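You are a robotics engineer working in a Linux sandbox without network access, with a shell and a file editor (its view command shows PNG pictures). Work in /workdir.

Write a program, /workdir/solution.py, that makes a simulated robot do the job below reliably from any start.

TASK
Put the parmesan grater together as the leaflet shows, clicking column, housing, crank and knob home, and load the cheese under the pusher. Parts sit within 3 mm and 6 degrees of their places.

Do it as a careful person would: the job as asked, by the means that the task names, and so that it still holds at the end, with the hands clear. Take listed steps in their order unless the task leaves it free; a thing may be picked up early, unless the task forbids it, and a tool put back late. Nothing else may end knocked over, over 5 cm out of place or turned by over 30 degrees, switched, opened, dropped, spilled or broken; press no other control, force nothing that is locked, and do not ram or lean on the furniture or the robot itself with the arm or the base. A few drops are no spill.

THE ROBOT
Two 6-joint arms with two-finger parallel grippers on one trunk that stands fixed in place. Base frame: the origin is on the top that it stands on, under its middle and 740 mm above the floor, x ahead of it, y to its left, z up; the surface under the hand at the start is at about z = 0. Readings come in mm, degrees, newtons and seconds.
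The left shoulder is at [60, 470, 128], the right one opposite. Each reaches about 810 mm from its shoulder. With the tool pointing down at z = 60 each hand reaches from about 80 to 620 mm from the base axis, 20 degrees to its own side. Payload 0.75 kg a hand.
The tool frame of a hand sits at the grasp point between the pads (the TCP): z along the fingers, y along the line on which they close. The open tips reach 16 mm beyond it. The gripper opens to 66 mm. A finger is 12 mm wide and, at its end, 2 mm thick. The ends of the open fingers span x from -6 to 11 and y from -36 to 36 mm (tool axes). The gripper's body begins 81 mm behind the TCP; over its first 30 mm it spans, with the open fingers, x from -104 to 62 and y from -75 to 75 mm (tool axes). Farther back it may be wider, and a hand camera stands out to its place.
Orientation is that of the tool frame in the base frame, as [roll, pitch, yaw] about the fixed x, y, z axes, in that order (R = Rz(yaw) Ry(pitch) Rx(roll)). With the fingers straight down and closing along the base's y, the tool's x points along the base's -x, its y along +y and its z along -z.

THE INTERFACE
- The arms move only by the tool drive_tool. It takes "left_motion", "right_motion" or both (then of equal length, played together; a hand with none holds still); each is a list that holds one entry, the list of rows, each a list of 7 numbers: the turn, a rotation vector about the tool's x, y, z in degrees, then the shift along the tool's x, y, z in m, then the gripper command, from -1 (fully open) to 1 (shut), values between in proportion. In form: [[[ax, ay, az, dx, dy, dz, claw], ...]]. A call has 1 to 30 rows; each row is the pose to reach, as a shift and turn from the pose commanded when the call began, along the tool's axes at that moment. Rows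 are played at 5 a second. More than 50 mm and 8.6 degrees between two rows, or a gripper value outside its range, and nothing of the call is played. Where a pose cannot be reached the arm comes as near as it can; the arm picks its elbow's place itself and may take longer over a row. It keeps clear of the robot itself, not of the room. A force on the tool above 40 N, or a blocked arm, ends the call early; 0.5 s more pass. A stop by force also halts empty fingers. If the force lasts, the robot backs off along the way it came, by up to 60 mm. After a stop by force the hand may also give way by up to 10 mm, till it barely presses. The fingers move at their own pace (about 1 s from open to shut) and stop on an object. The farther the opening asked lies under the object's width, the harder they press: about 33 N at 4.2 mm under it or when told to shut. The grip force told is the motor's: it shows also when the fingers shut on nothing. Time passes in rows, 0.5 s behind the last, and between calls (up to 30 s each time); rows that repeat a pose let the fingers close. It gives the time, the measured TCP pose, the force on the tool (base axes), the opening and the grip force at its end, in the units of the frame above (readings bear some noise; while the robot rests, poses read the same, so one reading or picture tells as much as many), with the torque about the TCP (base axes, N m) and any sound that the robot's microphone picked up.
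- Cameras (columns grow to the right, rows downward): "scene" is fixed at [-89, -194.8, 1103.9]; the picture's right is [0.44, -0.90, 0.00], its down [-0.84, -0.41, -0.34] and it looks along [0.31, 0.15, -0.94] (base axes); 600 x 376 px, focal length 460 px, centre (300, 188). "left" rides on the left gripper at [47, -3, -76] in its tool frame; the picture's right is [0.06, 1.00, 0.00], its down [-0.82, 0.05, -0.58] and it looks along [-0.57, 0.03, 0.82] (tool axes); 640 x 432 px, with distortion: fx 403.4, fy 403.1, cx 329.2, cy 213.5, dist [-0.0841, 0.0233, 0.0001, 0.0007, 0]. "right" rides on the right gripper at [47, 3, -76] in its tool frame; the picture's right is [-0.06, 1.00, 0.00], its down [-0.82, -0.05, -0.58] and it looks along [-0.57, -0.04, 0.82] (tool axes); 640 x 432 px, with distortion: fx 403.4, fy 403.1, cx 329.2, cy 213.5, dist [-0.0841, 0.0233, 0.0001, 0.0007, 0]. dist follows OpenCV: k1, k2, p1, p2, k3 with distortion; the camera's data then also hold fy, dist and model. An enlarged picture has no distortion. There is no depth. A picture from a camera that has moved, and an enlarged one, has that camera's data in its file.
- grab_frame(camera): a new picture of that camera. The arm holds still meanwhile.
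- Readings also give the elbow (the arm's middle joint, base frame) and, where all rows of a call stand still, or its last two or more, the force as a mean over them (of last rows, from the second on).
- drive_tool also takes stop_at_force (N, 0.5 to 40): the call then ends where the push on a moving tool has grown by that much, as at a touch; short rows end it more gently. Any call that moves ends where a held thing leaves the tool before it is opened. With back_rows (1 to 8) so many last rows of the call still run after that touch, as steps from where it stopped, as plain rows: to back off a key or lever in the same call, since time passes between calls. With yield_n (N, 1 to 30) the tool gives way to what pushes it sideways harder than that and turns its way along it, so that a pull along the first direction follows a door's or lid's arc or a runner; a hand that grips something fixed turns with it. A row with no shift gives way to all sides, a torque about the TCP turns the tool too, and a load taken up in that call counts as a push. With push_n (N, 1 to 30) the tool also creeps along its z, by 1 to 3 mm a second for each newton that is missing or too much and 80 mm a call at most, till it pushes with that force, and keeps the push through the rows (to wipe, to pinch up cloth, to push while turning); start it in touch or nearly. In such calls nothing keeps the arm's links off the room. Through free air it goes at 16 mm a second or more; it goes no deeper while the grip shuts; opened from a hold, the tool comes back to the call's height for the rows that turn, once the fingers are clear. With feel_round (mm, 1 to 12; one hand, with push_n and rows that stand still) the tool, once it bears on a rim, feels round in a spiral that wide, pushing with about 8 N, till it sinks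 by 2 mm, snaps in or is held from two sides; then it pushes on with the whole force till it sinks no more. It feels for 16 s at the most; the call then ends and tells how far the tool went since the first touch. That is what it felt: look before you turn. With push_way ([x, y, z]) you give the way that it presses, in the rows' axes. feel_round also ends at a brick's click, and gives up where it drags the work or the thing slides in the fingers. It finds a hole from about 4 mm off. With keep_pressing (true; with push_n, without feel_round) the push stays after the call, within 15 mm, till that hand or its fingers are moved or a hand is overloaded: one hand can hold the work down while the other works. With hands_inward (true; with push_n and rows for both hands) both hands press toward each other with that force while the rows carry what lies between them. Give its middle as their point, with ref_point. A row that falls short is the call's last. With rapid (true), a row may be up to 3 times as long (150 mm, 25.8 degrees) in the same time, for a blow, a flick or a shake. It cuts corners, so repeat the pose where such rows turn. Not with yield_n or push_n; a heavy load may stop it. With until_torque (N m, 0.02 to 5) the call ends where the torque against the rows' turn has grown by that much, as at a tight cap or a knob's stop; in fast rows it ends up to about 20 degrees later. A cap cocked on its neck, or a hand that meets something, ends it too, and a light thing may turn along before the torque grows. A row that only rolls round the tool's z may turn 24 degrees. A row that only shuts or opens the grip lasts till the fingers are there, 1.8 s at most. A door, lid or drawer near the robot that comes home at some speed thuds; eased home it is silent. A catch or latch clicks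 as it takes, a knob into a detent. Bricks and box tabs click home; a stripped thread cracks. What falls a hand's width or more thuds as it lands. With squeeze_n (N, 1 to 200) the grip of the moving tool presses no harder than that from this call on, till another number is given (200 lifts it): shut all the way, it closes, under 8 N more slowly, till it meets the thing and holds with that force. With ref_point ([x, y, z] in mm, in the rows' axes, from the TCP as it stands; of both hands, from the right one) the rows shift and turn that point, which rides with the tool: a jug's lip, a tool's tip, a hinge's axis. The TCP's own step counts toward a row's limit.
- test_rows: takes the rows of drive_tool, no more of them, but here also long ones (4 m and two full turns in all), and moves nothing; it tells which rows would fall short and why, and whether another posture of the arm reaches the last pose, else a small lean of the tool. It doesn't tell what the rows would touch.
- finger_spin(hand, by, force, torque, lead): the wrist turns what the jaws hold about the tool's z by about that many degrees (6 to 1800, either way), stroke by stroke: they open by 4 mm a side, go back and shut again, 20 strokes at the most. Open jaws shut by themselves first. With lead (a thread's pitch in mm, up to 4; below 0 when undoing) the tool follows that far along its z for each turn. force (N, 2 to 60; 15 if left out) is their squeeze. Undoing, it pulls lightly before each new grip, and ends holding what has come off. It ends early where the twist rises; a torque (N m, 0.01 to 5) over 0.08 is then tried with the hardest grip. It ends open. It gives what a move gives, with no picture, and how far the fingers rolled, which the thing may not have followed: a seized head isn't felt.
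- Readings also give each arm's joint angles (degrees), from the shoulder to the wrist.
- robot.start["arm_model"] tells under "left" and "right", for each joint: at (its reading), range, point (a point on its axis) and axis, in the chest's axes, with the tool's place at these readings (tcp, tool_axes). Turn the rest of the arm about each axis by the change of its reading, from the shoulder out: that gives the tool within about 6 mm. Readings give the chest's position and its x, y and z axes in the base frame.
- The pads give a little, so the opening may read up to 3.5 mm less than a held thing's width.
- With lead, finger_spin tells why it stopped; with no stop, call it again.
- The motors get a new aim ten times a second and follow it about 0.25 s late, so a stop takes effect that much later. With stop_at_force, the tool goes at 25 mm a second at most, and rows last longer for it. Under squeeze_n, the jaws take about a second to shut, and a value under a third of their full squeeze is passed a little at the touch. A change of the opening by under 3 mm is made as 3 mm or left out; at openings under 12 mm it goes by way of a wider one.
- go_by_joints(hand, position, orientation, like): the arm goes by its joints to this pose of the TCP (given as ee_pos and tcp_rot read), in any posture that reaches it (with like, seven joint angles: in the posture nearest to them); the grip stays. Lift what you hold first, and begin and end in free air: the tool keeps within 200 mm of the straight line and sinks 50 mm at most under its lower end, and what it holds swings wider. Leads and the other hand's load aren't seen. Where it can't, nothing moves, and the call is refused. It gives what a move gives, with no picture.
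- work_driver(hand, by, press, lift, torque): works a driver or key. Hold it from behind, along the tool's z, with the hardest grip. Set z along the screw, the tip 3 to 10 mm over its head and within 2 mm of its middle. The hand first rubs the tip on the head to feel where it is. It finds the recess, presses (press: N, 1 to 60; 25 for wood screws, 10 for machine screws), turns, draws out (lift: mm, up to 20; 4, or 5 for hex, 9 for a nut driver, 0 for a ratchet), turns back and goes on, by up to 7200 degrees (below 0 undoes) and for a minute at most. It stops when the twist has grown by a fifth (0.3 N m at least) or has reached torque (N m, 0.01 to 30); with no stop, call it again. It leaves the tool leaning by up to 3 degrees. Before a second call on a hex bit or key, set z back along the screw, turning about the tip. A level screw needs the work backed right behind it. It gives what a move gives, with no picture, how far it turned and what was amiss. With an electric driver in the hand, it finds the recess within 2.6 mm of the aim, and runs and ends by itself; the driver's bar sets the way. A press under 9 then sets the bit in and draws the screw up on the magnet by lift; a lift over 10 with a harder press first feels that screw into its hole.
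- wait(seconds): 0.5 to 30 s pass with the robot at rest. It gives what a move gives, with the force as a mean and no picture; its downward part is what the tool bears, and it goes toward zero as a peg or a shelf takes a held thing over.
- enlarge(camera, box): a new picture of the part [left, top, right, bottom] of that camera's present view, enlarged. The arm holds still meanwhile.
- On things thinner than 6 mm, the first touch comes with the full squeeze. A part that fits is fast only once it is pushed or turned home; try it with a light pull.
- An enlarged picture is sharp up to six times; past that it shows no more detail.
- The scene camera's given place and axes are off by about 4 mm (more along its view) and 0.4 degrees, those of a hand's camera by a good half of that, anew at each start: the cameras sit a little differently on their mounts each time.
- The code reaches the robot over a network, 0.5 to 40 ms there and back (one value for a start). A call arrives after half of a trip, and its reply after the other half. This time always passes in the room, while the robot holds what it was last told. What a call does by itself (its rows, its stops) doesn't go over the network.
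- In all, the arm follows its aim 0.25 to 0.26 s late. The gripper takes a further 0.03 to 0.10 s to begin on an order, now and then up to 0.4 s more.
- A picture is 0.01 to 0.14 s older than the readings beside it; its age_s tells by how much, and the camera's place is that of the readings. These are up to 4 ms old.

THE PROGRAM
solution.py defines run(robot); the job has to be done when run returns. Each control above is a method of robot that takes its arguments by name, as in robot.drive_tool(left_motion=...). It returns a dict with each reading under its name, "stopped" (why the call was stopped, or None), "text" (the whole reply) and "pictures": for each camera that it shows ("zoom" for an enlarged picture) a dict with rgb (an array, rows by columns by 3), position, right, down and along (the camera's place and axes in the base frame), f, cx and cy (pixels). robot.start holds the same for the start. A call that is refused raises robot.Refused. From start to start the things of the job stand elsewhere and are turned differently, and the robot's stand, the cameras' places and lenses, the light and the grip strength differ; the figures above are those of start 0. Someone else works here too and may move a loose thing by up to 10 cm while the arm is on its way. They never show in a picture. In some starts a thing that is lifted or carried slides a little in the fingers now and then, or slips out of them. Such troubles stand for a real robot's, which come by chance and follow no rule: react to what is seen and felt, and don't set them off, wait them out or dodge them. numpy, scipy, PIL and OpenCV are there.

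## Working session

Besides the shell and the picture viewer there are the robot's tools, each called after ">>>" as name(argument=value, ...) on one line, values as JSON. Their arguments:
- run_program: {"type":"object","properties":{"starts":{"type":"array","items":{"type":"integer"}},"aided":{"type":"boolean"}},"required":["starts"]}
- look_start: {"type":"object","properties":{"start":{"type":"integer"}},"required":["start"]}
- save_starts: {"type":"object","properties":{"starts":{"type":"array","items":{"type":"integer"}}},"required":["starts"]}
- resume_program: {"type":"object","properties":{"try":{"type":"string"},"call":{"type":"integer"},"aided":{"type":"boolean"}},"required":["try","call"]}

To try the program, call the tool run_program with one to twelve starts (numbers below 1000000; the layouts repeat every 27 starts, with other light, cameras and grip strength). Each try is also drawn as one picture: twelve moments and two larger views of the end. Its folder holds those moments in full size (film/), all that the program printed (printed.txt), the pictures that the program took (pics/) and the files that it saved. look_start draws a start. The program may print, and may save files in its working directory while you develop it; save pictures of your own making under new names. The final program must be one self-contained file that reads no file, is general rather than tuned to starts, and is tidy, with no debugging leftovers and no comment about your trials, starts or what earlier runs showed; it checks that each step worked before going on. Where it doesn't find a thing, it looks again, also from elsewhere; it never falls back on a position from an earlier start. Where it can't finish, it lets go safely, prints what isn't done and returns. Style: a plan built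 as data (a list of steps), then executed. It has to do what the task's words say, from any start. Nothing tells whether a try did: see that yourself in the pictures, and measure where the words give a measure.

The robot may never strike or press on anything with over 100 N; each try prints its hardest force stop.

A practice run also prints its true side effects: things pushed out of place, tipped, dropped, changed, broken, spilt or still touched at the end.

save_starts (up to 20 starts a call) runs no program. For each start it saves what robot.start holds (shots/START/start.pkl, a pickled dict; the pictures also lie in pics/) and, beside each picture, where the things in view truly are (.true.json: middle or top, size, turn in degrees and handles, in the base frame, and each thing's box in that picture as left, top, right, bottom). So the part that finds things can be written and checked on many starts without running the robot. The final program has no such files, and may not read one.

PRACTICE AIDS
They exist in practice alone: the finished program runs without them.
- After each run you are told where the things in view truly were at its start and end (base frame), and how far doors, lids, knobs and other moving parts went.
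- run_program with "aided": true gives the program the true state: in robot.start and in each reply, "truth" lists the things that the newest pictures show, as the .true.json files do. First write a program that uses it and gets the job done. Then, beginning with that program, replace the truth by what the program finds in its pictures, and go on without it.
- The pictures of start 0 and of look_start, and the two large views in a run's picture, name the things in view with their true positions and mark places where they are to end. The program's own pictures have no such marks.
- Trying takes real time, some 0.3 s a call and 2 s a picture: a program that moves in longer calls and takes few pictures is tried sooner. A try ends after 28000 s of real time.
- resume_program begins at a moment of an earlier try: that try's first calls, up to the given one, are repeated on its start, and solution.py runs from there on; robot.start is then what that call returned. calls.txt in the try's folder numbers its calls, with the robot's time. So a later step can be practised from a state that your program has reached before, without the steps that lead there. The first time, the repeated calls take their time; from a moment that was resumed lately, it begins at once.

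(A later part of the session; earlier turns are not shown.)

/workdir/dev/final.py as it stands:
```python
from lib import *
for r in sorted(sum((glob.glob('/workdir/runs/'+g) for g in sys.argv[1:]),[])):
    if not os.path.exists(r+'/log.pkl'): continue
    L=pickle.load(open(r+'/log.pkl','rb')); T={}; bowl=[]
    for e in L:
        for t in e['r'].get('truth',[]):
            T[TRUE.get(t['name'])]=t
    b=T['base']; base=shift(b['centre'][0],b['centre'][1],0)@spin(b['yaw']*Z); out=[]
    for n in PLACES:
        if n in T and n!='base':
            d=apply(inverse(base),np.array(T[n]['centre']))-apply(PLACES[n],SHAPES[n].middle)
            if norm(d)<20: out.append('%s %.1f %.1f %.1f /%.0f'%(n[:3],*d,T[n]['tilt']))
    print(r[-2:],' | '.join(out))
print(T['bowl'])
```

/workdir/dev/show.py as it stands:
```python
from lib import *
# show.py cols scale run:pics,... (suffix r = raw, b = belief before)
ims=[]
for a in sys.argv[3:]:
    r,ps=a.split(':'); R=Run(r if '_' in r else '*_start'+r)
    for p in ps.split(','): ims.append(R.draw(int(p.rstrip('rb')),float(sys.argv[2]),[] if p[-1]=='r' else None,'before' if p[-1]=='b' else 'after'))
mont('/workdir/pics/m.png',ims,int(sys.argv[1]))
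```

>>> run_program(starts=[31,43,47,36,51,38,54,56], aided=true)

```text
start 31: the program ran to its end; ended at 1200 s after 729 calls; force stops 0; side effects: none; picture: runs/019_start31/film.png
truly, at the start (base frame, mm): grater base middle [327.0, 62.0, 19.0], turned -91.0 degrees; cheese bowl middle [392.0, 305.0, 35.0], turned -90.0 degrees; grating drum middle [228.0, 326.0, 46.0], turned -69.0 degrees; grater hopper middle [348.0, -253.0, 28.0], turned 1.0 degrees; parmesan chunk middle [335.0, 469.0, 16.0], turned -109.0 degrees; cheese pusher middle [329.0, -99.0, 45.0], turned -85.0 degrees; grater column middle [112.0, -255.0, 15.0], turned -165.0 degrees; grater housing middle [440.0, -110.0, 71.0], turned -14.0 degrees; grater crank middle [207.0, -295.0, 26.0], turned -115.0 degrees; grater knob middle [165.0, -78.0, 12.0], turned -97.0 degrees; small parts board middle [320.0, 330.0, 13.0], turned -90.0 degrees; wide parts board middle [320.0, -190.0, 12.0], turned -90.0 degrees; leaflet middle [594.0, 82.0, 133.0], turned -90.0 degrees; roasting pan middle [550.0, 475.0, 12.0], turned -90.0 degrees; orange t-shirt middle [282.0, 636.0, 32.0], its own corners (two of the hem, then the upper outer ends) [[361.0, 640.0, 1.0], [289.0, 632.0, 1.0], [233.0, 734.0, 1.0], [336.0, 559.0, 1.0]], the middle of its top edge [198.0, 659.0, 5.0], 20% lying open
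truly, at the end (base frame, mm): grater base middle [328.0, 61.0, 19.0], turned -91.0 degrees; cheese bowl middle [330.0, 105.0, 41.0], turned 2.0 degrees; grating drum middle [327.0, 23.0, 132.0], turned -1.0 degrees; grater hopper middle [327.0, 19.0, 206.0], turned -92.0 degrees; cheese pusher middle [329.0, 18.0, 220.0], turned 88.0 degrees; grater column middle [327.0, 19.0, 59.0], turned -91.0 degrees; grater housing middle [327.0, 19.0, 143.0], turned -92.0 degrees; grater crank middle [326.0, -29.0, 103.0], turned 0.0 degrees; grater knob middle [326.0, -41.0, 70.0], turned -1.0 degrees; small parts board middle [320.0, 330.0, 13.0], turned -90.0 degrees; red napkin middle [298.0, -518.0, 20.0], its own corners [[263.0, -462.0, 1.0], [216.0, -531.0, 3.0], [271.0, -599.0, 16.0], [410.0, -434.0, 24.0]], 24% lying open; wide parts board middle [320.0, -190.0, 12.0], turned -90.0 degrees; roasting pan middle [550.0, 475.0, 12.0], turned -90.0 degrees; orange t-shirt middle [282.0, 636.0, 32.0], its own corners (two of the hem, then the upper outer ends) [[361.0, 640.0, 1.0], [289.0, 632.0, 1.0], [233.0, 734.0, 1.0], [336.0, 559.0, 1.0]], the middle of its top edge [198.0, 659.0, 5.0], 20% lying open; table caddy middle [547.0, -513.0, 13.0], turned -90.0 degrees; leaflet middle [595.0, 83.0, 133.0], turned -90.0 degrees
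housing: the right hand does not get where it should
housing: stopped in row 6 (right hand): the held thing left the tool; the commanded pose is now the measured one
housing: the right hand does not get where it should
crank: stopped in row 6 (right hand): the held thing left the tool; the commanded pose is now the measured one
pusher: the right hand does not get where it should
The grater is put together and loaded.

start 43: the program ran to its end; ended at 1085 s after 688 calls; force stops 0; side effects: none; picture: runs/019_start43/film.png
truly, at the start (base frame, mm): grater base middle [309.0, -12.0, 19.0], turned -96.0 degrees; cheese bowl middle [409.0, 271.0, 35.0], turned 166.0 degrees; grating drum middle [228.0, 226.0, 46.0], turned -64.0 degrees; grater hopper middle [420.0, -371.0, 28.0], turned 153.0 degrees; parmesan chunk middle [274.0, 350.0, 21.0], turned 96.0 degrees; cheese pusher middle [527.0, -286.0, 19.0], turned -171.0 degrees; grater column middle [89.0, -303.0, 19.0], turned 91.0 degrees; grater housing middle [457.0, -200.0, 71.0], turned 75.0 degrees; grater crank middle [232.0, -351.0, 26.0], turned -109.0 degrees; grater knob middle [287.0, -311.0, 29.0], turned -9.0 degrees; wide parts board middle [326.0, -286.0, 12.0], turned -94.0 degrees; small parts board middle [320.0, 230.0, 13.0], turned -90.0 degrees; leaflet middle [611.0, -41.0, 133.0], turned -91.0 degrees; roasting pan middle [550.0, 375.0, 12.0], turned -90.0 degrees
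truly, at the end (base frame, mm): grater base middle [309.0, -12.0, 19.0], turned -96.0 degrees; cheese bowl middle [314.0, 32.0, 41.0], turned 180.0 degrees; grating drum middle [305.0, -50.0, 132.0], turned -6.0 degrees; grater hopper middle [305.0, -53.0, 206.0], turned -6.0 degrees; cheese pusher middle [304.0, -53.0, 220.0], turned 175.0 degrees; grater column middle [305.0, -54.0, 59.0], turned -96.0 degrees; grater housing middle [305.0, -54.0, 143.0], turned -96.0 degrees; grater crank middle [300.0, -101.0, 103.0], turned 171.0 degrees; grater knob middle [298.0, -114.0, 70.0], turned 174.0 degrees; wide parts board middle [326.0, -286.0, 12.0], turned -94.0 degrees; small parts board middle [320.0, 230.0, 13.0], turned -90.0 degrees; orange t-shirt middle [282.0, 536.0, 32.0], its own corners (two of the hem, then the upper outer ends) [[361.0, 540.0, 1.0], [289.0, 532.0, 1.0], [233.0, 634.0, 1.0], [337.0, 459.0, 1.0]], the middle of its top edge [198.0, 559.0, 5.0], 20% lying open; roasting pan middle [550.0, 375.0, 12.0], turned -90.0 degrees; red napkin middle [297.0, -618.0, 20.0], its own corners [[263.0, -562.0, 1.0], [216.0, -631.0, 3.0], [271.0, -699.0, 16.0], [409.0, -534.0, 24.0]], 24% lying open
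pusher: the pusher is not to be seen in the fingers
pusher: the pusher is not to be seen in the fingers
pusher: the pusher is not to be seen in the fingers
The grater is put together and loaded.

start 47: the program ran to its end; ended at 777 s after 551 calls; force stops 0; side effects: none; picture: runs/019_start47/film.png
truly, at the start (base frame, mm): grater base middle [296.0, -9.0, 19.0], turned -84.0 degrees; cheese bowl middle [372.0, 275.0, 35.0], turned 18.0 degrees; grating drum middle [216.0, 236.0, 46.0], turned -73.0 degrees; grater hopper middle [442.0, -402.0, 24.0], turned 28.0 degrees; parmesan chunk middle [274.0, 327.0, 28.0], turned -100.0 degrees; cheese pusher middle [319.0, -279.0, 45.0], turned -72.0 degrees; grater column middle [111.0, -170.0, 15.0], turned -55.0 degrees; grater housing middle [450.0, -215.0, 71.0], turned -69.0 degrees; grater crank middle [209.0, -368.0, 26.0], turned 102.0 degrees; grater knob middle [314.0, -426.0, 12.0], turned -179.0 degrees; wide parts board middle [320.0, -290.0, 12.0], turned -90.0 degrees; small parts board middle [308.0, 238.0, 13.0], turned -91.0 degrees; leaflet middle [606.0, -45.0, 133.0], turned -89.0 degrees
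truly, at the end (base frame, mm): grater base middle [297.0, -9.0, 19.0], turned -84.0 degrees; cheese bowl middle [293.0, 34.0, 41.0], turned 59.0 degrees; grating drum middle [300.0, -47.0, 132.0], turned 6.0 degrees; grater hopper middle [301.0, -51.0, 206.0], turned 97.0 degrees; parmesan chunk middle [303.0, -51.0, 171.0], turned 6.0 degrees; cheese pusher middle [300.0, -52.0, 220.0], turned 97.0 degrees; grater column middle [301.0, -51.0, 59.0], turned 96.0 degrees; grater housing middle [301.0, -51.0, 143.0], turned -84.0 degrees; grater crank middle [306.0, -99.0, 103.0], turned 1.0 degrees; grater knob middle [308.0, -111.0, 70.0], turned 6.0 degrees; wide parts board middle [320.0, -290.0, 12.0], turned -90.0 degrees; small parts board middle [308.0, 238.0, 13.0], turned -91.0 degrees; orange t-shirt middle [282.0, 536.0, 32.0], its own corners (two of the hem, then the upper outer ends) [[361.0, 540.0, 1.0], [289.0, 532.0, 1.0], [233.0, 634.0, 1.0], [337.0, 459.0, 1.0]], the middle of its top edge [198.0, 559.0, 5.0], 20% lying open; roasting pan middle [550.0, 375.0, 12.0], turned -90.0 degrees; red napkin middle [297.0, -618.0, 20.0], its own corners [[263.0, -562.0, 1.0], [216.0, -631.0, 3.0], [271.0, -699.0, 16.0], [409.0, -534.0, 24.0]], 24% lying open
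crank: the crank is no longer where it was
The grater is put together and loaded.

start 36: the program ran to its end; ended at 778 s after 522 calls; force stops 0; side effects: none; picture: runs/019_start36/film.png
truly, at the start (base frame, mm): grater base middle [291.0, -29.0, 19.0], turned -109.0 degrees; cheese bowl middle [383.0, 327.0, 35.0], turned -15.0 degrees; grating drum middle [204.0, 283.0, 46.0], turned -75.0 degrees; grater hopper middle [368.0, -353.0, 28.0], turned -164.0 degrees; parmesan chunk middle [298.0, 228.0, 28.0], turned 106.0 degrees; cheese pusher middle [311.0, -261.0, 45.0], turned -37.0 degrees; grater column middle [195.0, -269.0, 53.0], turned 53.0 degrees; grater housing middle [389.0, -250.0, 71.0], turned -86.0 degrees; grater crank middle [173.0, -348.0, 23.0], turned 46.0 degrees; grater knob middle [436.0, -185.0, 29.0], turned -86.0 degrees; wide parts board middle [317.0, -297.0, 12.0], turned -86.0 degrees; leaflet middle [601.0, -43.0, 133.0], turned -89.0 degrees; small parts board middle [296.0, 278.0, 13.0], turned -96.0 degrees; roasting pan middle [550.0, 375.0, 12.0], turned -90.0 degrees
truly, at the end (base frame, mm): grater base middle [291.0, -29.0, 19.0], turned -109.0 degrees; cheese bowl middle [305.0, 14.0, 41.0], turned -75.0 degrees; grating drum middle [278.0, -65.0, 132.0], turned -19.0 degrees; grater hopper middle [277.0, -69.0, 206.0], turned -108.0 degrees; parmesan chunk middle [278.0, -71.0, 171.0], turned -109.0 degrees; cheese pusher middle [278.0, -68.0, 220.0], turned 71.0 degrees; grater column middle [277.0, -69.0, 59.0], turned 71.0 degrees; grater housing middle [277.0, -69.0, 143.0], turned -108.0 degrees; grater crank middle [262.0, -115.0, 103.0], turned -58.0 degrees; grater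 knob middle [258.0, -126.0, 70.0], turned -18.0 degrees; wide parts board middle [317.0, -297.0, 12.0], turned -86.0 degrees; small parts board middle [296.0, 278.0, 13.0], turned -96.0 degrees; orange t-shirt middle [282.0, 536.0, 32.0], its own corners (two of the hem, then the upper outer ends) [[361.0, 540.0, 1.0], [289.0, 532.0, 1.0], [233.0, 634.0, 1.0], [337.0, 459.0, 1.0]], the middle of its top edge [198.0, 559.0, 5.0], 20% lying open; roasting pan middle [550.0, 375.0, 12.0], turned -90.0 degrees; red napkin middle [297.0, -618.0, 20.0], its own corners [[263.0, -562.0, 1.0], [216.0, -631.0, 3.0], [271.0, -699.0, 16.0], [409.0, -534.0, 24.0]], 24% lying open
The grater is put together and loaded.

start 51: the program ran to its end; ended at 1168 s after 765 calls; force stops 0; side effects: none; picture: runs/019_start51/film.png
truly, at the start (base frame, mm): grater base middle [319.0, -24.0, 19.0], turned -87.0 degrees; cheese bowl middle [405.0, 265.0, 35.0], turned -98.0 degrees; grating drum middle [220.0, 245.0, 46.0], turned -74.0 degrees; grater hopper middle [418.0, -400.0, 28.0], turned -9.0 degrees; cheese pusher middle [282.0, -269.0, 45.0], turned -44.0 degrees; grater column middle [116.0, -301.0, 15.0], turned -56.0 degrees; grater housing middle [441.0, -285.0, 71.0], turned -42.0 degrees; grater crank middle [228.0, -401.0, 26.0], turned 93.0 degrees; grater knob middle [335.0, -375.0, 29.0], turned 120.0 degrees; wide parts board middle [313.0, -334.0, 12.0], turned -86.0 degrees; small parts board middle [312.0, 244.0, 13.0], turned -93.0 degrees; leaflet middle [585.0, -14.0, 133.0], turned -90.0 degrees; roasting pan middle [550.0, 375.0, 12.0], turned -90.0 degrees; red napkin middle [297.0, -618.0, 20.0], its own corners [[263.0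, -562.0, 1.0], [216.0, -631.0, 3.0], [271.0, -699.0, 16.0], [409.0, -534.0, 24.0]], 24% lying open
truly, at the end (base frame, mm): grater base middle [320.0, -25.0, 19.0], turned -87.0 degrees; cheese bowl middle [319.0, 18.0, 41.0], turned 49.0 degrees; grating drum middle [322.0, -64.0, 132.0], turned -177.0 degrees; grater hopper middle [321.0, -67.0, 206.0], turned 93.0 degrees; parmesan chunk middle [322.0, -66.0, 171.0], turned 1.0 degrees; cheese pusher middle [320.0, -67.0, 220.0], turned 93.0 degrees; grater column middle [322.0, -67.0, 59.0], turned 93.0 degrees; grater housing middle [322.0, -67.0, 143.0], turned -87.0 degrees; grater crank middle [323.0, -116.0, 103.0], turned -178.0 degrees; grater knob middle [323.0, -128.0, 70.0], turned -177.0 degrees; wide parts board middle [313.0, -334.0, 12.0], turned -86.0 degrees; small parts board middle [312.0, 244.0, 13.0], turned -93.0 degrees; orange t-shirt middle [282.0, 536.0, 32.0], its own corners (two of the hem, then the upper outer ends) [[361.0, 540.0, 1.0], [289.0, 532.0, 1.0], [233.0, 634.0, 1.0], [337.0, 459.0, 1.0]], the middle of its top edge [198.0, 559.0, 5.0], 20% lying open; roasting pan middle [550.0, 375.0, 12.0], turned -90.0 degrees; red napkin middle [297.0, -618.0, 20.0], its own corners [[263.0, -562.0, 1.0], [216.0, -631.0, 3.0], [271.0, -699.0, 16.0], [409.0, -534.0, 24.0]], 24% lying open
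bowl: the bowl is no longer where it was
housing: stopped in row 6 (right hand): the held thing left the tool; the commanded pose is now the measured one
housing: the housing is not to be seen in the fingers
hopper: the housing is not where it was
cheese: the cheese cannot be fitted as it is held
The grater is put together and loaded.

start 38: the program ran to its end; ended at 798 s after 531 calls; force stops 0; side effects: none; picture: runs/019_start38/film.png
truly, at the start (base frame, mm): grater base middle [313.0, 98.0, 19.0], turned -88.0 degrees; cheese bowl middle [401.0, 334.0, 35.0], turned 8.0 degrees; grating drum middle [223.0, 343.0, 46.0], turned -66.0 degrees; grater hopper middle [443.0, -296.0, 25.0], turned -119.0 degrees; parmesan chunk middle [292.0, 295.0, 28.0], turned -52.0 degrees; cheese pusher middle [299.0, -223.0, 45.0], turned -113.0 degrees; grater column middle [231.0, -215.0, 53.0], turned -64.0 degrees; grater housing middle [431.0, -103.0, 71.0], turned 43.0 degrees; grater crank middle [130.0, -218.0, 14.0], turned -46.0 degrees; grater knob middle [308.0, -280.0, 29.0], turned 56.0 degrees; small parts board middle [315.0, 347.0, 13.0], turned -90.0 degrees; wide parts board middle [320.0, -190.0, 12.0], turned -90.0 degrees; leaflet middle [609.0, 79.0, 133.0], turned -88.0 degrees; roasting pan middle [550.0, 475.0, 12.0], turned -90.0 degrees
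truly, at the end (base frame, mm): grater base middle [313.0, 98.0, 19.0], turned -88.0 degrees; cheese bowl middle [311.0, 144.0, 41.0], turned -101.0 degrees; grating drum middle [314.0, 60.0, 132.0], turned 2.0 degrees; grater hopper middle [314.0, 55.0, 206.0], turned 2.0 degrees; parmesan chunk middle [314.0, 57.0, 171.0], turned -88.0 degrees; cheese pusher middle [316.0, 55.0, 220.0], turned -178.0 degrees; grater column middle [314.0, 56.0, 59.0], turned 92.0 degrees; grater housing middle [314.0, 56.0, 143.0], turned -88.0 degrees; grater crank middle [315.0, 8.0, 103.0], turned -3.0 degrees; grater knob middle [316.0, -5.0, 70.0], turned -178.0 degrees; small parts board middle [315.0, 347.0, 13.0], turned -90.0 degrees; red napkin middle [298.0, -518.0, 20.0], its own corners [[263.0, -462.0, 1.0], [216.0, -531.0, 3.0], [271.0, -599.0, 16.0], [410.0, -434.0, 24.0]], 24% lying open; wide parts board middle [320.0, -190.0, 12.0], turned -90.0 degrees; orange t-shirt middle [282.0, 636.0, 32.0], its own corners (two of the hem, then the upper outer ends) [[361.0, 640.0, 1.0], [289.0, 632.0, 1.0], [233.0, 734.0, 1.0], [336.0, 559.0, 1.0]], the middle of its top edge [198.0, 659.0, 5.0], 20% lying open; roasting pan middle [550.0, 475.0, 12.0], turned -90.0 degrees; table caddy middle [547.0, -513.0, 13.0], turned -90.0 degrees
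The grater is put together and loaded.

start 54: the program ran to its end; ended at 916 s after 592 calls; force stops 0; side effects: none; picture: runs/019_start54/film.png
truly, at the start (base frame, mm): grater base middle [341.0, -35.0, 19.0], turned -86.0 degrees; cheese bowl middle [371.0, 247.0, 35.0], turned -81.0 degrees; grating drum middle [206.0, 243.0, 46.0], turned -64.0 degrees; grater hopper middle [455.0, -412.0, 24.0], turned 76.0 degrees; parmesan chunk middle [345.0, 341.0, 28.0], turned -147.0 degrees; cheese pusher middle [299.0, -361.0, 45.0], turned -85.0 degrees; grater column middle [228.0, -266.0, 53.0], turned -172.0 degrees; grater housing middle [349.0, -221.0, 71.0], turned 58.0 degrees; grater crank middle [225.0, -393.0, 26.0], turned 135.0 degrees; grater knob middle [344.0, -317.0, 29.0], turned 9.0 degrees; wide parts board middle [336.0, -295.0, 12.0], turned -86.0 degrees; small parts board middle [296.0, 261.0, 13.0], turned -81.0 degrees; leaflet middle [606.0, -32.0, 133.0], turned -90.0 degrees; roasting pan middle [550.0, 375.0, 12.0], turned -90.0 degrees
truly, at the end (base frame, mm): grater base middle [341.0, -36.0, 19.0], turned -86.0 degrees; cheese bowl middle [338.0, 8.0, 41.0], turned -40.0 degrees; grating drum middle [344.0, -74.0, 132.0], turned -177.0 degrees; grater hopper middle [344.0, -77.0, 206.0], turned -177.0 degrees; parmesan chunk middle [343.0, -80.0, 171.0], turned 5.0 degrees; cheese pusher middle [342.0, -77.0, 220.0], turned 93.0 degrees; grater column middle [344.0, -78.0, 59.0], turned -86.0 degrees; grater housing middle [344.0, -78.0, 143.0], turned -87.0 degrees; grater crank middle [347.0, -126.0, 103.0], turned 6.0 degrees; grater knob middle [348.0, -138.0, 70.0], turned -177.0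 degrees; wide parts board middle [336.0, -295.0, 12.0], turned -86.0 degrees; small parts board middle [296.0, 261.0, 13.0], turned -81.0 degrees; orange t-shirt middle [282.0, 536.0, 32.0], its own corners (two of the hem, then the upper outer ends) [[361.0, 540.0, 1.0], [289.0, 532.0, 1.0], [233.0, 634.0, 1.0], [337.0, 459.0, 1.0]], the middle of its top edge [198.0, 559.0, 5.0], 20% lying open; roasting pan middle [550.0, 375.0, 12.0], turned -90.0 degrees; red napkin middle [298.0, -618.0, 20.0], its own corners [[263.0, -562.0, 1.0], [216.0, -631.0, 3.0], [271.0, -699.0, 16.0], [410.0, -534.0, 24.0]], 24% lying open
bowl: the bowl is no longer where it was
cheese: the cheese cannot be fitted as it is held
The grater is put together and loaded.

start 56: the program ran to its end; ended at 798 s after 532 calls; force stops 0; side effects: none; picture: runs/019_start56/film.png
truly, at the start (base frame, mm): grater base middle [324.0, -12.0, 19.0], turned -90.0 degrees; cheese bowl middle [387.0, 224.0, 35.0], turned -92.0 degrees; grating drum middle [224.0, 252.0, 46.0], turned -74.0 degrees; grater hopper middle [447.0, -329.0, 28.0], turned -15.0 degrees; parmesan chunk middle [415.0, 305.0, 28.0], turned 65.0 degrees; cheese pusher middle [315.0, -306.0, 45.0], turned 174.0 degrees; grater column middle [136.0, -344.0, 41.0], turned 4.0 degrees; grater housing middle [371.0, -203.0, 71.0], turned -99.0 degrees; grater crank middle [217.0, -286.0, 26.0], turned -15.0 degrees; grater knob middle [437.0, -200.0, 29.0], turned -72.0 degrees; small parts board middle [316.0, 252.0, 13.0], turned -92.0 degrees; wide parts board middle [320.0, -283.0, 12.0], turned -87.0 degrees; leaflet middle [600.0, -51.0, 133.0], turned -94.0 degrees; roasting pan middle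 [550.0, 375.0, 12.0], turned -90.0 degrees
truly, at the end (base frame, mm): grater base middle [325.0, -13.0, 19.0], turned -89.0 degrees; cheese bowl middle [326.0, 31.0, 41.0], turned -66.0 degrees; grating drum middle [325.0, -51.0, 132.0], turned 0.0 degrees; grater hopper middle [325.0, -55.0, 206.0], turned 90.0 degrees; parmesan chunk middle [327.0, -55.0, 171.0], turned -90.0 degrees; cheese pusher middle [326.0, -54.0, 220.0], turned 90.0 degrees; grater column middle [326.0, -55.0, 59.0], turned 91.0 degrees; grater housing middle [326.0, -55.0, 143.0], turned -90.0 degrees; grater crank middle [326.0, -103.0, 103.0], turned -2.0 degrees; grater knob middle [327.0, -115.0, 70.0], turned -180.0 degrees; wide parts board middle [321.0, -283.0, 12.0], turned -87.0 degrees; small parts board middle [316.0, 252.0, 13.0], turned -92.0 degrees; orange t-shirt middle [282.0, 536.0, 32.0], its own corners (two of the hem, then the upper outer ends) [[361.0, 540.0, 1.0], [289.0, 532.0, 1.0], [233.0, 634.0, 1.0], [337.0, 459.0, 1.0]], the middle of its top edge [198.0, 559.0, 5.0], 20% lying open; roasting pan middle [550.0, 375.0, 12.0], turned -90.0 degrees; red napkin middle [298.0, -618.0, 20.0], its own corners [[263.0, -562.0, 1.0], [216.0, -631.0, 3.0], [271.0, -699.0, 16.0], [410.0, -534.0, 24.0]], 24% lying open
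The grater is put together and loaded.
```

```bash
cd /workdir; sort -k2 -n /tmp/mem.log | tail -1; tail -130 /tmp/mem.log | sort -k2 -n | tail -2; grep -H MISHAP runs/019*/trace.txt | cut -c10-250; grep -H -E "inserted cheese|vote funnel|fit cheese|hold cheese" runs/019*/trace.txt | cut -c10-200; cd dev; python final.py '019_*'
```

```text
872
627
784
start31/trace.txt:158 p58 278s MISHAP the right hand does not get where it should settle assemble>fit>insert>settle
start31/trace.txt:191 p65 353s MISHAP stopped in row 6 (right hand): the held thing left the tool; the commanded pose is now the measured one commanded assemble>fetch>lift>slide>follow>drive>commanded
start31/trace.txt:227 p78 420s MISHAP the right hand does not get where it should settle assemble>fit>insert>settle
start31/trace.txt:372 p113 637s MISHAP stopped in row 6 (right hand): the held thing left the tool; the commanded pose is now the measured one commanded assemble>fetch>lift>slide>follow>drive>commanded
start31/trace.txt:671 p197 1113s MISHAP the right hand does not get where it should settle assemble>fit>insert>settle
start43/trace.txt:543 p152 815s MISHAP the pusher is not to be seen in the fingers check_grip assemble>fit>insert>watch>check_grip
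start43/trace.txt:581 p160 891s MISHAP the pusher is not to be seen in the fingers check_grip assemble>fit>insert>watch>check_grip
start43/trace.txt:621 p168 970s MISHAP the pusher is not to be seen in the fingers check_grip assemble>fit>insert>watch>check_grip
start47/trace.txt:293 p78 392s MISHAP the crank is no longer where it was confirm assemble>fetch>regrip>take>grip>confirm
start51/trace.txt:56 p24 124s MISHAP the bowl is no longer where it was confirm assemble>fetch>take>grip>confirm
start51/trace.txt:208 p63 333s MISHAP stopped in row 6 (right hand): the held thing left the tool; the commanded pose is now the measured one commanded assemble>fit>bring>travel>follow>drive>commanded
start51/trace.txt:275 p83 454s MISHAP the housing is not to be seen in the fingers check_grip assemble>fit>insert>watch>check_grip
start51/trace.txt:578 p153 857s MISHAP the housing is not where it was watch assemble>fit>insert>watch
start51/trace.txt:649 p173 988s MISHAP the cheese cannot be fitted as it is held bring assemble>fit>bring
start54/trace.txt:56 p24 136s MISHAP the bowl is no longer where it was confirm assemble>fetch>take>grip>confirm
start54/trace.txt:472 p137 723s MISHAP the cheese cannot be fitted as it is held bring assemble>fit>bring
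start31/trace.txt:605 p175 1005s hold cheese left 3.66 [ 0.17  0.47 -0.87] None
start31/trace.txt:615 p179 1022s fit cheese 1.68 pad [-17.15   0.31  13.64] z [ 0.87  0.01 -0.49] y [-0.01  1.   -0.  ]
start31/trace.txt:638 p184 1053s inserted cheese [ 1.01 40.05  0.49] 0.75 False
start31/trace.txt:645 p186 1066s vote funnel 0.0
start36/trace.txt:444 p127 650s hold cheese left 4.56 [-0.69 -0.2  -0.7 ] None
start36/trace.txt:454 p131 677s fit cheese 2.23 pad [-17.15  -0.52  14.89] z [ 0.7  -0.71 -0.01] y [ 0.   -0.02  1.  ]
start36/trace.txt:468 p136 697s inserted cheese [ 1.36 40.69  0.94] -3.83 False
start36/trace.txt:475 p138 707s vote funnel 0.0
start38/trace.txt:447 p122 677s hold cheese left 3.24 [ 0.19  0.15 -0.97] None
start38/trace.txt:456 p126 694s fit cheese 1.16 pad [18.61  1.05 15.61] z [-0.97 -0.23 -0.  ] y [-0.  0.  1.]
start38/trace.txt:476 p131 717s inserted cheese [ 1.86 40.3   0.42] 0.83 False
start38/trace.txt:483 p133 728s vote funnel 0.0
start43/trace.txt:460 p127 665s hold cheese left 3.91 [-0.03  0.12 -0.99] None
start43/trace.txt:469 p131 685s fit cheese 1.73 pad [17.15 -0.51 17.04] z [-0.86  0.    0.51] y [0.01 1.   0.01]
start43/trace.txt:486 p136 707s inserted cheese [ 0.6  38.35  0.24] -1.54 False
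start43/trace.txt:493 p138 718s vote funnel 0.0
start47/trace.txt:470 p126 657s hold cheese left 3.8 [-0.48  0.08 -0.87] None
start47/trace.txt:479 p130 675s fit cheese 2.04 pad [-17.31   0.72  15.84] z [ 0.87  0.5  -0.01] y [0.01 0.01 1.  ]
start47/trace.txt:500 p135 700s inserted cheese [ 0.4  41.91  0.36] 1.12 False
start47/trace.txt:507 p137 711s vote funnel 0.0
start51/trace.txt:640 p169 967s hold cheese left 5.02 [-0.19  0.67 -0.72] None
start51/trace.txt:649 p173 988s fit cheese inf pad [15.01  0.38 16.82] z [-0.7  -0.    0.72] y [-0.01  1.    0.  ]
start51/trace.txt:666 p175 1012s vote funnel 0.0
start51/trace.txt:673 p178 1029s hold cheese left 5.19 [-0.2   0.67 -0.72] None
start51/trace.txt:682 p182 1049s fit cheese 4.19 pad [-0.55  0.5  32.54] z [-0.71 -0.01 -0.7 ] y [-0.    1.   -0.01]
start51/trace.txt:704 p187 1078s inserted cheese [ 0.5  40.55  0.26] -0.17 False
start51/trace.txt:711 p189 1090s vote funnel 0.0
start54/trace.txt:433 p126 668s hold cheese left 5.02 [-0.37  0.59 -0.71] None
start54/trace.txt:443 p130 688s fit cheese 2.49 pad [ 0.45 -1.24 -2.27] z [-0.   -0.71  0.7 ] y [1. 0. 0.]
start54/trace.txt:464 p135 716s inserted cheese [ 2.42 38.9   0.93] -1.14 False
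start54/trace.txt:472 p137 723s fit cheese inf pad [ 0.84 -3.44 -2.59] z [-0.01 -0.45  0.89] y [ 1.   -0.    0.01]
start54/trace.txt:493 p139 760s vote funnel 0.0
start54/trace.txt:501 p142 781s hold cheese left 5.02 [-0.37  0.59 -0.72] None
start54/trace.txt:511 p146 801s fit cheese 3.25 pad [ -0.35 -16.93  13.88] z [ 0.    0.7  -0.71] y [-1.  0.  0.]
start54/trace.txt:533 p151 829s inserted cheese [ 1.31 39.67  0.33] 0.88 False
start54/trace.txt:540 p153 841s vote funnel 0.0
start56/trace.txt:442 p128 664s hold cheese left 4.7 [ 0.31  0.65 -0.69] None
start56/trace.txt:452 p132 692s fit cheese 2.59 pad [-0.12 17.13 16.91] z [ 0.   -0.7   0.72] y [-1. -0.  0.]
start56/trace.txt:474 p137 723s inserted cheese [ 1.79 42.64  0.39] 0.13 False
start56/trace.txt:481 p139 734s vote funnel 0.0
31 bow 0.2 1.2 -0.5 /0 | col -0.4 -0.3 -0.0 /0 | hou -0.4 -0.3 -0.0 /0 | dru -0.4 -0.3 -0.0 /90 | cra -0.9 -0.4 -0.0 /90 | kno -0.9 -0.2 -0.0 /90 | hop -0.4 -0.3 -0.0 /0 | che -2.4 0.7 -0.0 /90 | pus 0.6 1.8 0.5 /3
36 bow -1.0 -0.8 -0.5 /0 | col -0.0 -0.2 0.0 /0 | hou -0.0 -0.2 0.0 /0 | dru -0.1 -0.6 0.0 /90 | cra -0.1 0.6 0.0 /90 | kno -0.4 0.4 0.0 /90 | hop -0.0 -0.2 0.0 /0 | che 1.5 1.4 0.0 /2 | pus -1.3 0.4 0.5 /2
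38 bow -1.8 -0.4 -0.5 /0 | col -0.4 -0.5 0.0 /0 | hou -0.4 -0.5 0.0 /0 | dru -0.4 -0.3 0.0 /90 | cra -0.9 -1.1 0.0 /90 | kno 0.1 -0.6 0.0 /90 | hop 0.6 -0.5 0.0 /0 | che -1.4 -0.4 0.0 /3 | pus 0.7 1.5 0.5 /3
43 bow -0.1 0.4 -0.5 /0 | col -0.2 0.4 0.0 /0 | hou -0.2 0.4 0.0 /0 | dru -0.2 -0.0 0.0 /90 | cra -1.4 0.4 0.0 /90 | kno -0.3 -0.3 0.0 /90 | hop -1.2 0.3 0.0 /0 | che -2.1 -0.8 0.0 /1 | pus -1.1 -0.7 0.5 /1
47 bow 1.0 0.5 -0.5 /0 | col -0.2 -0.4 0.0 /0 | hou -0.2 -0.4 0.0 /0 | dru -0.3 -1.0 0.0 /90 | cra -0.5 -0.5 0.0 /90 | kno -0.3 0.3 0.0 /90 | hop -0.2 -0.4 0.0 /0 | che -0.0 1.6 0.0 /1 | pus 0.7 -1.5 0.5 /1
51 bow 1.2 1.3 -0.5 /0 | col -0.4 -0.2 0.0 /0 | hou -0.4 -0.2 0.0 /0 | dru 0.7 -0.0 0.0 /90 | cra 0.1 -1.8 0.0 /90 | kno 0.1 -2.4 0.0 /90 | hop -0.4 -1.2 0.0 /0 | che -1.4 -0.1 0.0 /1 | pus -0.5 -2.2 0.5 /1
54 bow 0.1 0.1 -0.5 /0 | col -0.3 0.1 0.0 /0 | hou -0.3 0.1 0.0 /0 | dru -0.3 0.3 0.0 /90 | cra -0.7 -0.3 0.0 /90 | kno -0.7 -0.1 0.0 /90 | hop -1.3 0.1 0.0 /0 | che 1.6 -1.1 0.0 /2 | pus -1.4 -1.9 0.5 /2
56 bow 0.2 1.8 -0.5 /0 | col -0.4 0.3 -0.0 /0 | hou -0.4 0.3 -0.0 /0 | dru -0.4 -0.7 -0.0 /90 | cra -0.9 -0.6 -0.0 /90 | kno -0.9 0.2 -0.0 /90 | hop -0.4 -0.7 -0.0 /0 | che -0.4 1.3 -0.0 /2 | pus -1.4 0.3 0.5 /2
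{'name': 'cheese bowl', 'centre': [326.0, 31.0, 41.0], 'size': [96.0, 96.0, 47.0], 'yaw': -66.0, 'tilt': 0, 'foot_top_z': [18.0, 65.0]}
```

```bash
cd /workdir && t(){ awk -v a=$2 -v b=$3 '$1>=a && $1<=b' runs/019_start$1/trace.txt | cut -c1-210; }; t 31 140 158; echo; t 31 205 227; echo; t 31 655 672
```

```text
141 p51 252s track p51 right housing True [0.95 1.   0.98] [-0.54 -1.84  0.12]
142 p51 254s settle right [-0.71 -0.03  0.91  0.32 -0.68  0.03] lag [ 0.03  0.18 -0.   -0.13  0.11  0.1 ]
143 p52 254s track p52 right housing True [0.92 0.98 0.99] [-0.63 -1.98  0.02]
146 p52 257s settle right [-0.3  -0.23 -0.28 -0.15  0.05 -0.06] lag [ 0.03  0.1  -0.32  0.   -0.03  0.24]
147 p53 257s track p53 right housing True [0.79 0.95 0.99] [-0.71 -1.95 -0.01]
147 p53 257s settle right [-0.36 -0.49 -0.2  -0.27  0.07  0.01] lag [ 0.03  0.1  -0.32  0.   -0.03  0.24]
148 p53 258s grip housing right opening 40.6 41 [ 38.  20.  90.  21.  49. 127.]
150 p54 260s track p54 right housing True HELD [0.66 0.62 0.57] slip [-0.79  0.08 -0.68] [ 0.52 -0.3   0.12] [-0.98 -1.9  -0.08]
150 p54 260s fit housing 0.75 pad [ -0.07   1.03 101.27] z [ 0.01  0.5  -0.86] y [ 1.   -0.    0.01]
154 p55 276s track p55 right housing True HELD [0.83 0.78 0.73] slip [-2.69  0.05  3.99] [-0.49  0.75 -0.07] [-1.62 -1.17  1.08]
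154 p55 276s track p55 right bowl True [0.89 0.18 0.95] [ 0.   -0.72  0.86]
155 p56 276s track p56 left column True [0.77 0.78 0.99] [-0.43  0.02  0.45]
155 p56 276s track p56 left bowl True [0.59 0.23 0.93] [ 0.01 -0.7   0.86]
155 p56 276s track p56 left housing True [0.8  0.79 0.94] [-1.1  -0.51 -0.08]
155 p56 276s settle right [-1.24 -1.45 -2.42 -0.98  0.18  0.41] lag [ 0.  0. -0.  0. -0.  0.]
156 p57 276s track p57 right housing True HELD [0.85 0.8  0.75] slip [-0.13  0.    0.23] [-0.24 -0.35 -0.28] [-1.4  -0.79 -0.33]
156 p57 276s track p57 right bowl True [0.82 0.18 0.95] [ 0.01 -0.7   0.87]
157 p58 276s track p58 left column True [0.77 0.78 0.99] [-0.43 -0.01  0.49]
157 p58 276s track p58 left bowl True [0.6  0.23 0.94] [ 0.02 -0.69  0.87]
157 p58 276s track p58 left housing True [0.77 0.79 0.95] [-1.16 -0.48 -0.12]
158 p58 278s MISHAP the right hand does not get where it should settle assemble>fit>insert>settle

207 p69 389s track p69 right housing True [0.85 0.98 0.99] [-0.97 -1.7  -0.45]
209 p70 391s track p70 right housing True [0.84 1.   0.99] [-1.03 -1.8  -0.36]
209 p70 391s vote 1.28 4
209 p70 391s track p67 right pusher True [0.8  1.   0.74] [-0.87 -1.11  0.1 ]
209 p70 391s track p68 right pusher True [0.7  0.88 0.77] [-0.9  -1.07  0.11]
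209 p70 391s track p69 right pusher True [0.9  1.   0.99] [-0.87 -1.08  0.15]
209 p70 391s hold housing right 1.75 [ 0.13  0.48 -0.87] None
211 p71 396s track p71 right housing True [0.93 1.   0.99] [-1.19 -2.8  -0.21]
212 p71 397s settle right [ 0.06 -0.45 -1.01  0.15 -0.09 -0.11] lag [-0.01 -0.03 -0.   -0.01  0.24 -0.04]
213 p72 397s track p72 right housing True [0.94 0.98 0.99] [-1.26 -2.88 -0.32]
214 p72 398s settle right [ 0.68  0.23  0.16  0.01  0.08 -0.07] lag [-0.01  0.   -0.07  0.05  0.24 -0.11]
215 p73 398s track p73 right housing True [0.8  0.91 0.99] [-1.34 -2.6  -0.35]
215 p73 398s settle right [ 1.03  0.05  0.   -0.07  0.12 -0.12] lag [-0.01  0.   -0.07  0.05  0.24 -0.11]
216 p73 400s grip housing right opening 40.6 41 [ 38.  21.  88.  20.  49. 128.]
218 p74 401s track p74 right housing True HELD [0.71 0.67 0.62] slip [-0.33  0.11 -0.01] [ 0.52 -0.29 -0.14] [-1.23 -2.48 -0.1 ]
218 p74 401s fit housing 0.7 pad [ -0.11   0.04 100.89] z [ 0.01  0.5  -0.86] y [ 1. -0.  0.]
222 p75 417s track p75 right housing True HELD [0.86 0.82 0.76] slip [-0.41  0.04  0.44] [-0.36  3.75  0.11] [-1.   -1.11  0.51]
222 p75 417s track p75 right bowl True [0.86 0.17 0.97] [-0.07 -0.66  0.87]
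223 p76 417s track p76 left column True [0.8  0.79 0.99] [-0.42 -0.03  0.55]
223 p76 417s track p76 left bowl True [0.66 0.36 0.97] [-0.1  -0.66  0.86]
223 p76 417s track p76 left housing True [0.73 0.89 0.93] [-0.62 -0.42  0.29]
224 p76 419s settle right [ 0.78 -0.6   0.83 -0.12 -0.04  0.06] lag [-0.01 -0.08  0.05  0.08  0.08 -0.08]
225 p77 419s track p77 right housing True HELD [0.85 0.8  0.75] slip [-0.03  0.06 -0.01] [-0.17 -0.26 -0.11] [-1.23 -0.96  0.73]
225 p77 419s track p77 right bowl True [0.8  0.24 0.98] [-0.12 -0.65  0.87]
226 p78 419s track p78 left column True [0.86 0.79 0.98] [-0.33 -0.05  0.57]
226 p78 419s track p78 left bowl True [0.56 0.36 0.97] [-0.13 -0.64  0.87]
226 p78 419s track p78 left housing True [0.77 0.91 0.92] [-0.77 -0.5   0.45]
227 p78 420s MISHAP the right hand does not get where it should settle assemble>fit>insert>settle

655 p190 1093s track p190 right pusher True [0.95 1.   0.99] [-3.88 -3.8  -0.3 ]
656 p190 1094s settle right [-0.84  1.15 -0.31  0.01 -0.19 -0.1 ] lag [ 0.08  0.06 -0.11  0.04 -0.1   0.05]
657 p191 1094s track p191 right pusher True [0.91 1.   0.99] [-3.88 -3.52 -0.81]
658 p191 1096s settle right [-0.1  -0.62 -0.54  0.11 -0.03 -0.41] lag [ 0.05  0.04 -0.14 -0.01 -0.02 -0.23]
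659 p192 1096s track p192 right pusher True [0.84 1.   0.99] [-3.96 -3.21 -0.9 ]
659 p192 1096s settle right [ 0.2   0.03 -0.36 -0.31 -0.41 -0.2 ] lag [ 0.05  0.04 -0.14 -0.01 -0.02 -0.23]
660 p192 1097s grip pusher right opening 40.8 42 [ 18.   5. 124.  13.  77.  25.]
662 p193 1099s track p193 right pusher True HELD [0.95 0.9  0.85] slip [ 0.09  0.1  -0.48] [ 0.18 -0.23 -0.12] [-3.1  -2.94  0.04]
662 p193 1099s fit pusher 0.68 pad [-0.11  1.06 56.45] z [-0.    0.51 -0.86] y [ 1.  0. -0.]
665 p194 1108s track p194 right pusher True HELD [0.94 0.89 0.84] slip [-0.58 -0.04  0.77] [ 0.04  1.28 -0.1 ] [ 0.05 -1.82  0.14]
665 p194 1108s track p194 right bowl True [0.73 0.5  0.99] [-0.03 -1.47  0.95]
665 p194 1108s track p194 right knob True [0.89 0.22 0.9 ] [-0.04 -1.45 -0.43]
666 p195 1108s track p195 left hopper True [0.87 1.   0.99] [-0.06 -0.5   0.6 ]
666 p195 1108s track p195 left housing True [0.93 0.24 0.96] [-0.25 -0.73  0.59]
666 p195 1108s track p195 left drum True [0.92 0.24 0.97] [-0.11 -1.2   0.11]
666 p195 1108s track p195 left pusher True [0.8  0.77 0.99] [ 0.65 -2.99  1.06]
667 p195 1110s settle right [-0.56 -0.52  2.12 -0.09  0.67  0.37] lag [ 0.   -0.17  0.22  0.22 -0.34 -0.32]
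668 p196 1110s track p196 right pusher True HELD [0.93 0.89 0.84] slip [-0.   -0.02 -0.  ] [0.2  1.27 0.18] [-0.15 -1.68  0.45]
668 p196 1110s track p196 right bowl True [0.76 0.47 0.99] [ 0.07 -1.47  0.95]
668 p196 1110s track p196 right crank True [0.5  0.16 0.66] [-0.93 -1.46 -0.11]
668 p196 1110s track p196 right knob True [0.85 0.22 0.98] [-0.18 -1.44 -0.41]
669 p197 1110s track p197 left hopper True [0.84 0.85 0.99] [-0.22 -0.52  0.64]
669 p197 1110s track p197 left housing True [0.97 0.25 0.97] [-0.32 -0.73  0.6 ]
669 p197 1110s track p197 left drum True [0.96 0.25 0.97] [-0.17 -1.2   0.11]
669 p197 1110s track p197 left pusher True [0.64 0.85 0.99] [-0.28 -1.16  0.49]
670 p197 1112s settle right [ 1.29  1.09  1.29  0.14 -0.45 -0.37] lag [ 0.03 -0.01 -0.26 -0.17  0.24  0.03]
671 p197 1113s MISHAP the right hand does not get where it should settle assemble>fit>insert>settle
```

```bash
cd /workdir && t(){ awk -v a=$2 -v b=$3 '$1>=a && $1<=b' runs/019_start$1/trace.txt | cut -c1-210; }; t 43 520 543; echo; t 51 255 275; echo; t 51 560 578
```

```text
520 p145 776s feed right 6.72 F 0.0 [ 0.44 -0.24  0.1  -0.19] []
521 p145 776s feed right 3.44 F 0.0 [ 0.34  0.24 -0.07  0.25] []
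522 p145 777s feed right 2.65 F 0.0 [-0.97 -0.1  -0.32  0.42] []
523 p145 779s feed right 2.14 F 3.0 [-1.79 -0.29 -0.21  0.58] [-5.46 -3.1  10.72]
530 p147 790s find pusher 0.71 [146, 147] [ 411. -353.   30.] up [ 1.   -0.    0.08] [ 2.84 -0.22 -1.5 ]
530 p147 790s hold pusher right 2.05 [-0.13 -0.63 -0.76] None
532 p148 796s track p148 right pusher True [0.83 1.   0.84] [ 2.8  -0.33 -0.15]
533 p148 798s settle right [-0.35 -0.37 -1.58 -0.08  0.29  0.21] lag [ 0.03 -0.13  0.02  0.09 -0.04  0.12]
534 p149 798s track p149 right pusher True [0.86 1.   0.94] [ 2.79 -0.25 -0.07]
535 p149 799s settle right [-0.8   0.24  0.32 -0.19 -0.    0.08] lag [ 0.01 -0.21  0.15 -0.02 -0.18  0.19]
536 p150 799s track p150 right pusher True [0.96 1.   0.95] [ 2.77 -0.38 -0.25]
536 p150 799s settle right [-0.83  0.25  0.62 -0.31  0.08  0.19] lag [ 0.01 -0.21  0.15 -0.02 -0.18  0.19]
537 p150 801s grip pusher right opening 40.9 42 [ 35.  32.  89. -26.  90. 147.]
539 p151 802s track p151 right pusher True HELD [0.87 0.83 0.74] slip [-1.01 -0.03  0.55] [-0.14 -0.03 -0.23] [ 3.31  0.72 -0.98]
539 p151 802s fit pusher 0.58 pad [-0.24  0.04 58.82] z [-0.71 -0.01 -0.71] y [-0.    1.   -0.01]
543 p152 815s MISHAP the pusher is not to be seen in the fingers check_grip assemble>fit>insert>watch>check_grip

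258 p77 414s track p77 right base True [0.8  0.24 0.94] [ 0.77 -0.56  0.47]
260 p78 420s find housing 0.68 [77, 78] [135. -99.  36.] up [-1. -0. -0.] [-0.86 -0.48  1.32]
260 p78 420s vote 1.39 2
260 p78 420s hold housing left 2.4 [-0.26 -0.83 -0.5 ] None
263 p79 432s track p79 left housing True [0.87 1.   0.99] [-0.32 -0.09  0.93]
265 p79 435s settle left [-0.11 -0.19 -0.32  0.39  0.07 -0.15] lag [-0.07  0.05 -0.12  0.23  0.12 -0.26]
266 p80 435s track p80 left housing True [0.85 1.   0.99] [-0.19  0.26  0.69]
267 p80 436s settle left [-0.52  0.13 -0.06 -0.07  0.14 -0.17] lag [-0.04 -0.   -0.17  0.06 -0.05  0.09]
268 p81 436s track p81 left housing True [0.8  1.   0.99] [-0.09  0.16  0.63]
268 p81 436s settle left [-0.58  0.32 -0.08 -0.15  0.43 -0.39] lag [-0.04 -0.   -0.17  0.06 -0.05  0.09]
269 p81 438s grip housing left opening 40.7 41 [  70.   27.  112.  107.   35. -132.]
271 p82 440s track p82 left housing True HELD [0.88 0.83 0.78] slip [ 1.47 -0.32 -0.57] [-0.11 -0.02 -0.23] [0.17 1.93 0.36]
271 p82 440s fit housing 0.23 pad [-0.25 -0.31 99.24] z [ 0.49  0.   -0.87] y [-0.01 -1.   -0.01]
275 p83 454s MISHAP the housing is not to be seen in the fingers check_grip assemble>fit>insert>watch>check_grip

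561 p145 838s track p145 right hopper True [0.88 0.91 0.99] [ 1.73 -0.04 -0.03]
562 p145 840s settle right [ 0.35 -0.72  0.03 -0.08 -0.04 -0.11] lag [ 0.05 -0.07  0.1  -0.04 -0.11  0.01]
563 p146 840s track p146 right hopper True [0.84 0.95 0.98] [ 1.71 -0.16 -0.12]
564 p146 841s settle right [ 0.6   0.   -0.55 -0.11  0.22 -0.18] lag [ 0.04 -0.12  0.13  0.14 -0.15 -0.25]
565 p147 841s track p147 right hopper True [0.79 0.99 0.98] [ 1.96  0.1  -0.2 ]
565 p147 841s settle right [ 1.12  0.44 -0.45  0.12  0.38 -0.09] lag [ 0.04 -0.12  0.13  0.14 -0.15 -0.25]
566 p147 842s grip hopper right opening 56.2 60 [  3.   9. 117.  17.  52.  87.]
568 p148 844s track p148 right hopper True HELD [0.8  0.75 0.7 ] slip [ 0.45 -0.34  0.04] [0.37 0.09 0.09] [0.21 0.39 0.15]
568 p148 844s fit hopper 0.41 pad [-0.72 -0.35 27.24] z [ 0.25 -0.01 -0.97] y [-0.   -1.    0.01]
571 p149 853s track p149 right hopper True HELD [0.72 0.67 0.62] slip [-0.03  0.03 -0.02] [ 0.23 -0.    0.02] [-0.48  0.4   0.61]
571 p149 853s track p149 right housing True [0.84 0.53 0.82] [-0.05 -0.18  0.36]
571 p149 853s track p149 right crank True [0.72 0.17 0.88] [ 0.94  0.3  -1.05]
572 p150 853s track p150 left housing True [0.88 0.62 0.96] [-0.05 -0.19  0.36]
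572 p150 853s track p150 left drum True [0.98 0.52 0.99] [-0.08  0.75  0.01]
572 p150 853s track p150 left hopper True [0.85 0.86 0.98] [-0.37  0.68  0.39]
573 p150 854s settle right [-0.03 -0.44  1.55  0.35  0.05  0.19] lag [ 0.   -0.11  0.02  0.04 -0.04 -0.18]
574 p151 854s track p151 right hopper True HELD [0.77 0.72 0.67] slip [-0.02 -0.05  0.07] [-0.11 -0.11 -0.04] [-0.74  1.08 -0.26]
574 p151 854s track p151 right housing True [0.81 0.52 0.63] [-0.07 -0.19  0.36]
574 p151 854s track p151 right crank True [0.76 0.06 0.93] [ 0.77  0.17 -1.91]
575 p152 854s track p152 left housing True [0.82 0.52 0.97] [-0.1  -0.19  0.37]
575 p152 854s track p152 left drum True [0.98 0.52 0.99] [-0.07  0.95  0.09]
575 p152 854s track p152 left hopper True [0.85 0.86 0.97] [-0.6   0.89 -0.16]
576 p152 856s settle right [-0.62 -0.28  0.03  0.1   0.06 -0.11] lag [ 0.06 -0.13  0.06 -0.02 -0.16 -0.05]
577 p152 857s settle right [ 0.89 -0.05  0.22 -0.12  0.11  0.04] lag [-0.02 -0.2   0.16  0.12 -0.18 -0.17]
578 p153 857s track p153 right hopper True HELD [0.77 0.75 0.7 ] slip [-0.01 -0.05  0.07] [ 0.36 -0.04  0.08] [-0.39  1.    0.07]
578 p153 857s track p153 right housing False [0.76 0.45 0.35] [-0.09 -0.19  0.37]
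578 p153 857s MISHAP the housing is not where it was watch assemble>fit>insert>watch
```

```bash
cd /workdir && cat dev/calls.py; cd dev; python calls.py 019_start31 153 159 right;  python calls.py 019_start31 222 228 right; python calls.py 019_start31 666 672 right; cd ..; rm -f pics/m.png; python dev/show.py 3 1 019_start43:151,152,160 019_start51:82,83,153
```

```text
from lib import *
R=Run(sys.argv[1]); a,b=int(sys.argv[2]),int(sys.argv[3]); h=sys.argv[4]
for l in R.log:
    if a<=l['n']<=b and 'time' in l['r']:
        r=l['r']; m=l['kw'].get(h+'_motion')
        print(l['n'],l['stack'].split('>',1)[-1][-28:],'%.1f'%r['time'],np.delete(r[h+'_joint angles'],2),np.array(r[h+'_ee_pos']),'op',r[h+'_opening'],r[h+'_gripper_force'],'F',np.array(r.get(h+'_mean force',r[h+'_ft_force'])),(len(m[0]),(np.array(m[0][-1])*[1,1,1,1e3,1e3,1e3,1]).round(1)) if m else '')
153 _to_view>travel>follow>drive 276.4 [  73.4   37.9   38.5  -32.8   93.7 -111.8] [320.1  26.1 232.5] op 40.6 33.1 F [-2.1 -7.7 -2.7] 
158 mble>fit>insert>settle>drive 278.1 [  73.4   38.    40.7  -32.6   92.3 -110.9] [320.2  27.2 220. ] op 40.6 33.1 F [1.3 1.6 2.1] (2, array([-0.5, -0.5, -0.7, -9.6, -2. , 13.2,  1. ]))
159 clear_hands>relax>drive 279.4 [  73.4   38.1   40.7  -32.6   92.5 -110.9] [319.6  26.9 219.4] op 40.6 33.0 F [1.4 5.8 0.2] (4, array([ 0.7,  0.3,  0.5,  5.6,  2.8, -7.9,  1. ]))
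224 mble>fit>insert>settle>drive 418.9 [  72.2   39.3   36.2  -28.9   95.1 -113.3] [320.4  27.3 224.2] op 40.6 33.4 F [-0.3  1.1 -0.4] (3, array([ 0.1, -4.1, -0.1, -1.9,  1.6,  8.5,  1. ]))
227 mble>fit>insert>settle>drive 420.2 [  72.2   39.3   37.8  -28.8   94.4 -112.8] [320.1  26.7 216.3] op 40.6 33.2 F [ 5.3 19.4  4. ] (2, array([ 0.5,  0.1,  0.5,  0.8,  2.8, -3.8,  1. ]))
228 clear_hands>relax>drive 421.5 [  72.2   39.2   37.8  -28.5   94.4 -112.9] [319.4  27.2 215.8] op 40.6 33.5 F [ 3.3 11.6  3.2] (4, array([-0.4, -0.1, -0.7, -4.6, -2.7,  4.3,  1. ]))
667 mble>fit>insert>settle>drive 1110.2 [ 57.2  25.4  48.5  12.4  80.1 148.6] [326.4  20.9 282.2] op 40.8 32.7 F [ 8.2 13.   7. ] (5, array([ 0.5, -0.2,  0.3, -9.2, -2.3, 17.9,  1. ]))
670 mble>fit>insert>settle>drive 1111.9 [ 58.   26.8  45.9  10.5  82.5 148.7] [324.9  22.2 279.6] op 40.8 33.3 F [ -7.1 -12.2  -7.6] (3, array([-0.4, -3.2, -0.6, -0.2, -1.2, 10.7,  1. ]))
671 mble>fit>insert>settle>drive 1112.8 [ 58.2  27.   47.2  10.   82.  148.9] [325.   22.3 269.9] op 40.8 32.5 F [3.8 4.  4.3] (2, array([ 0.5, -1.1,  0.4, -6.1, -0.8, 10. ,  1. ]))
672 clear_hands>relax>drive 1114.2 [ 58.2  27.1  46.4  10.   82.9 148.9] [324.3  20.6 273.1] op 40.8 33.1 F [ -6.  -10.   -7.2] (4, array([-0.4,  0.6, -0.2,  1.3,  0.9, -6.9,  1. ]))
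```

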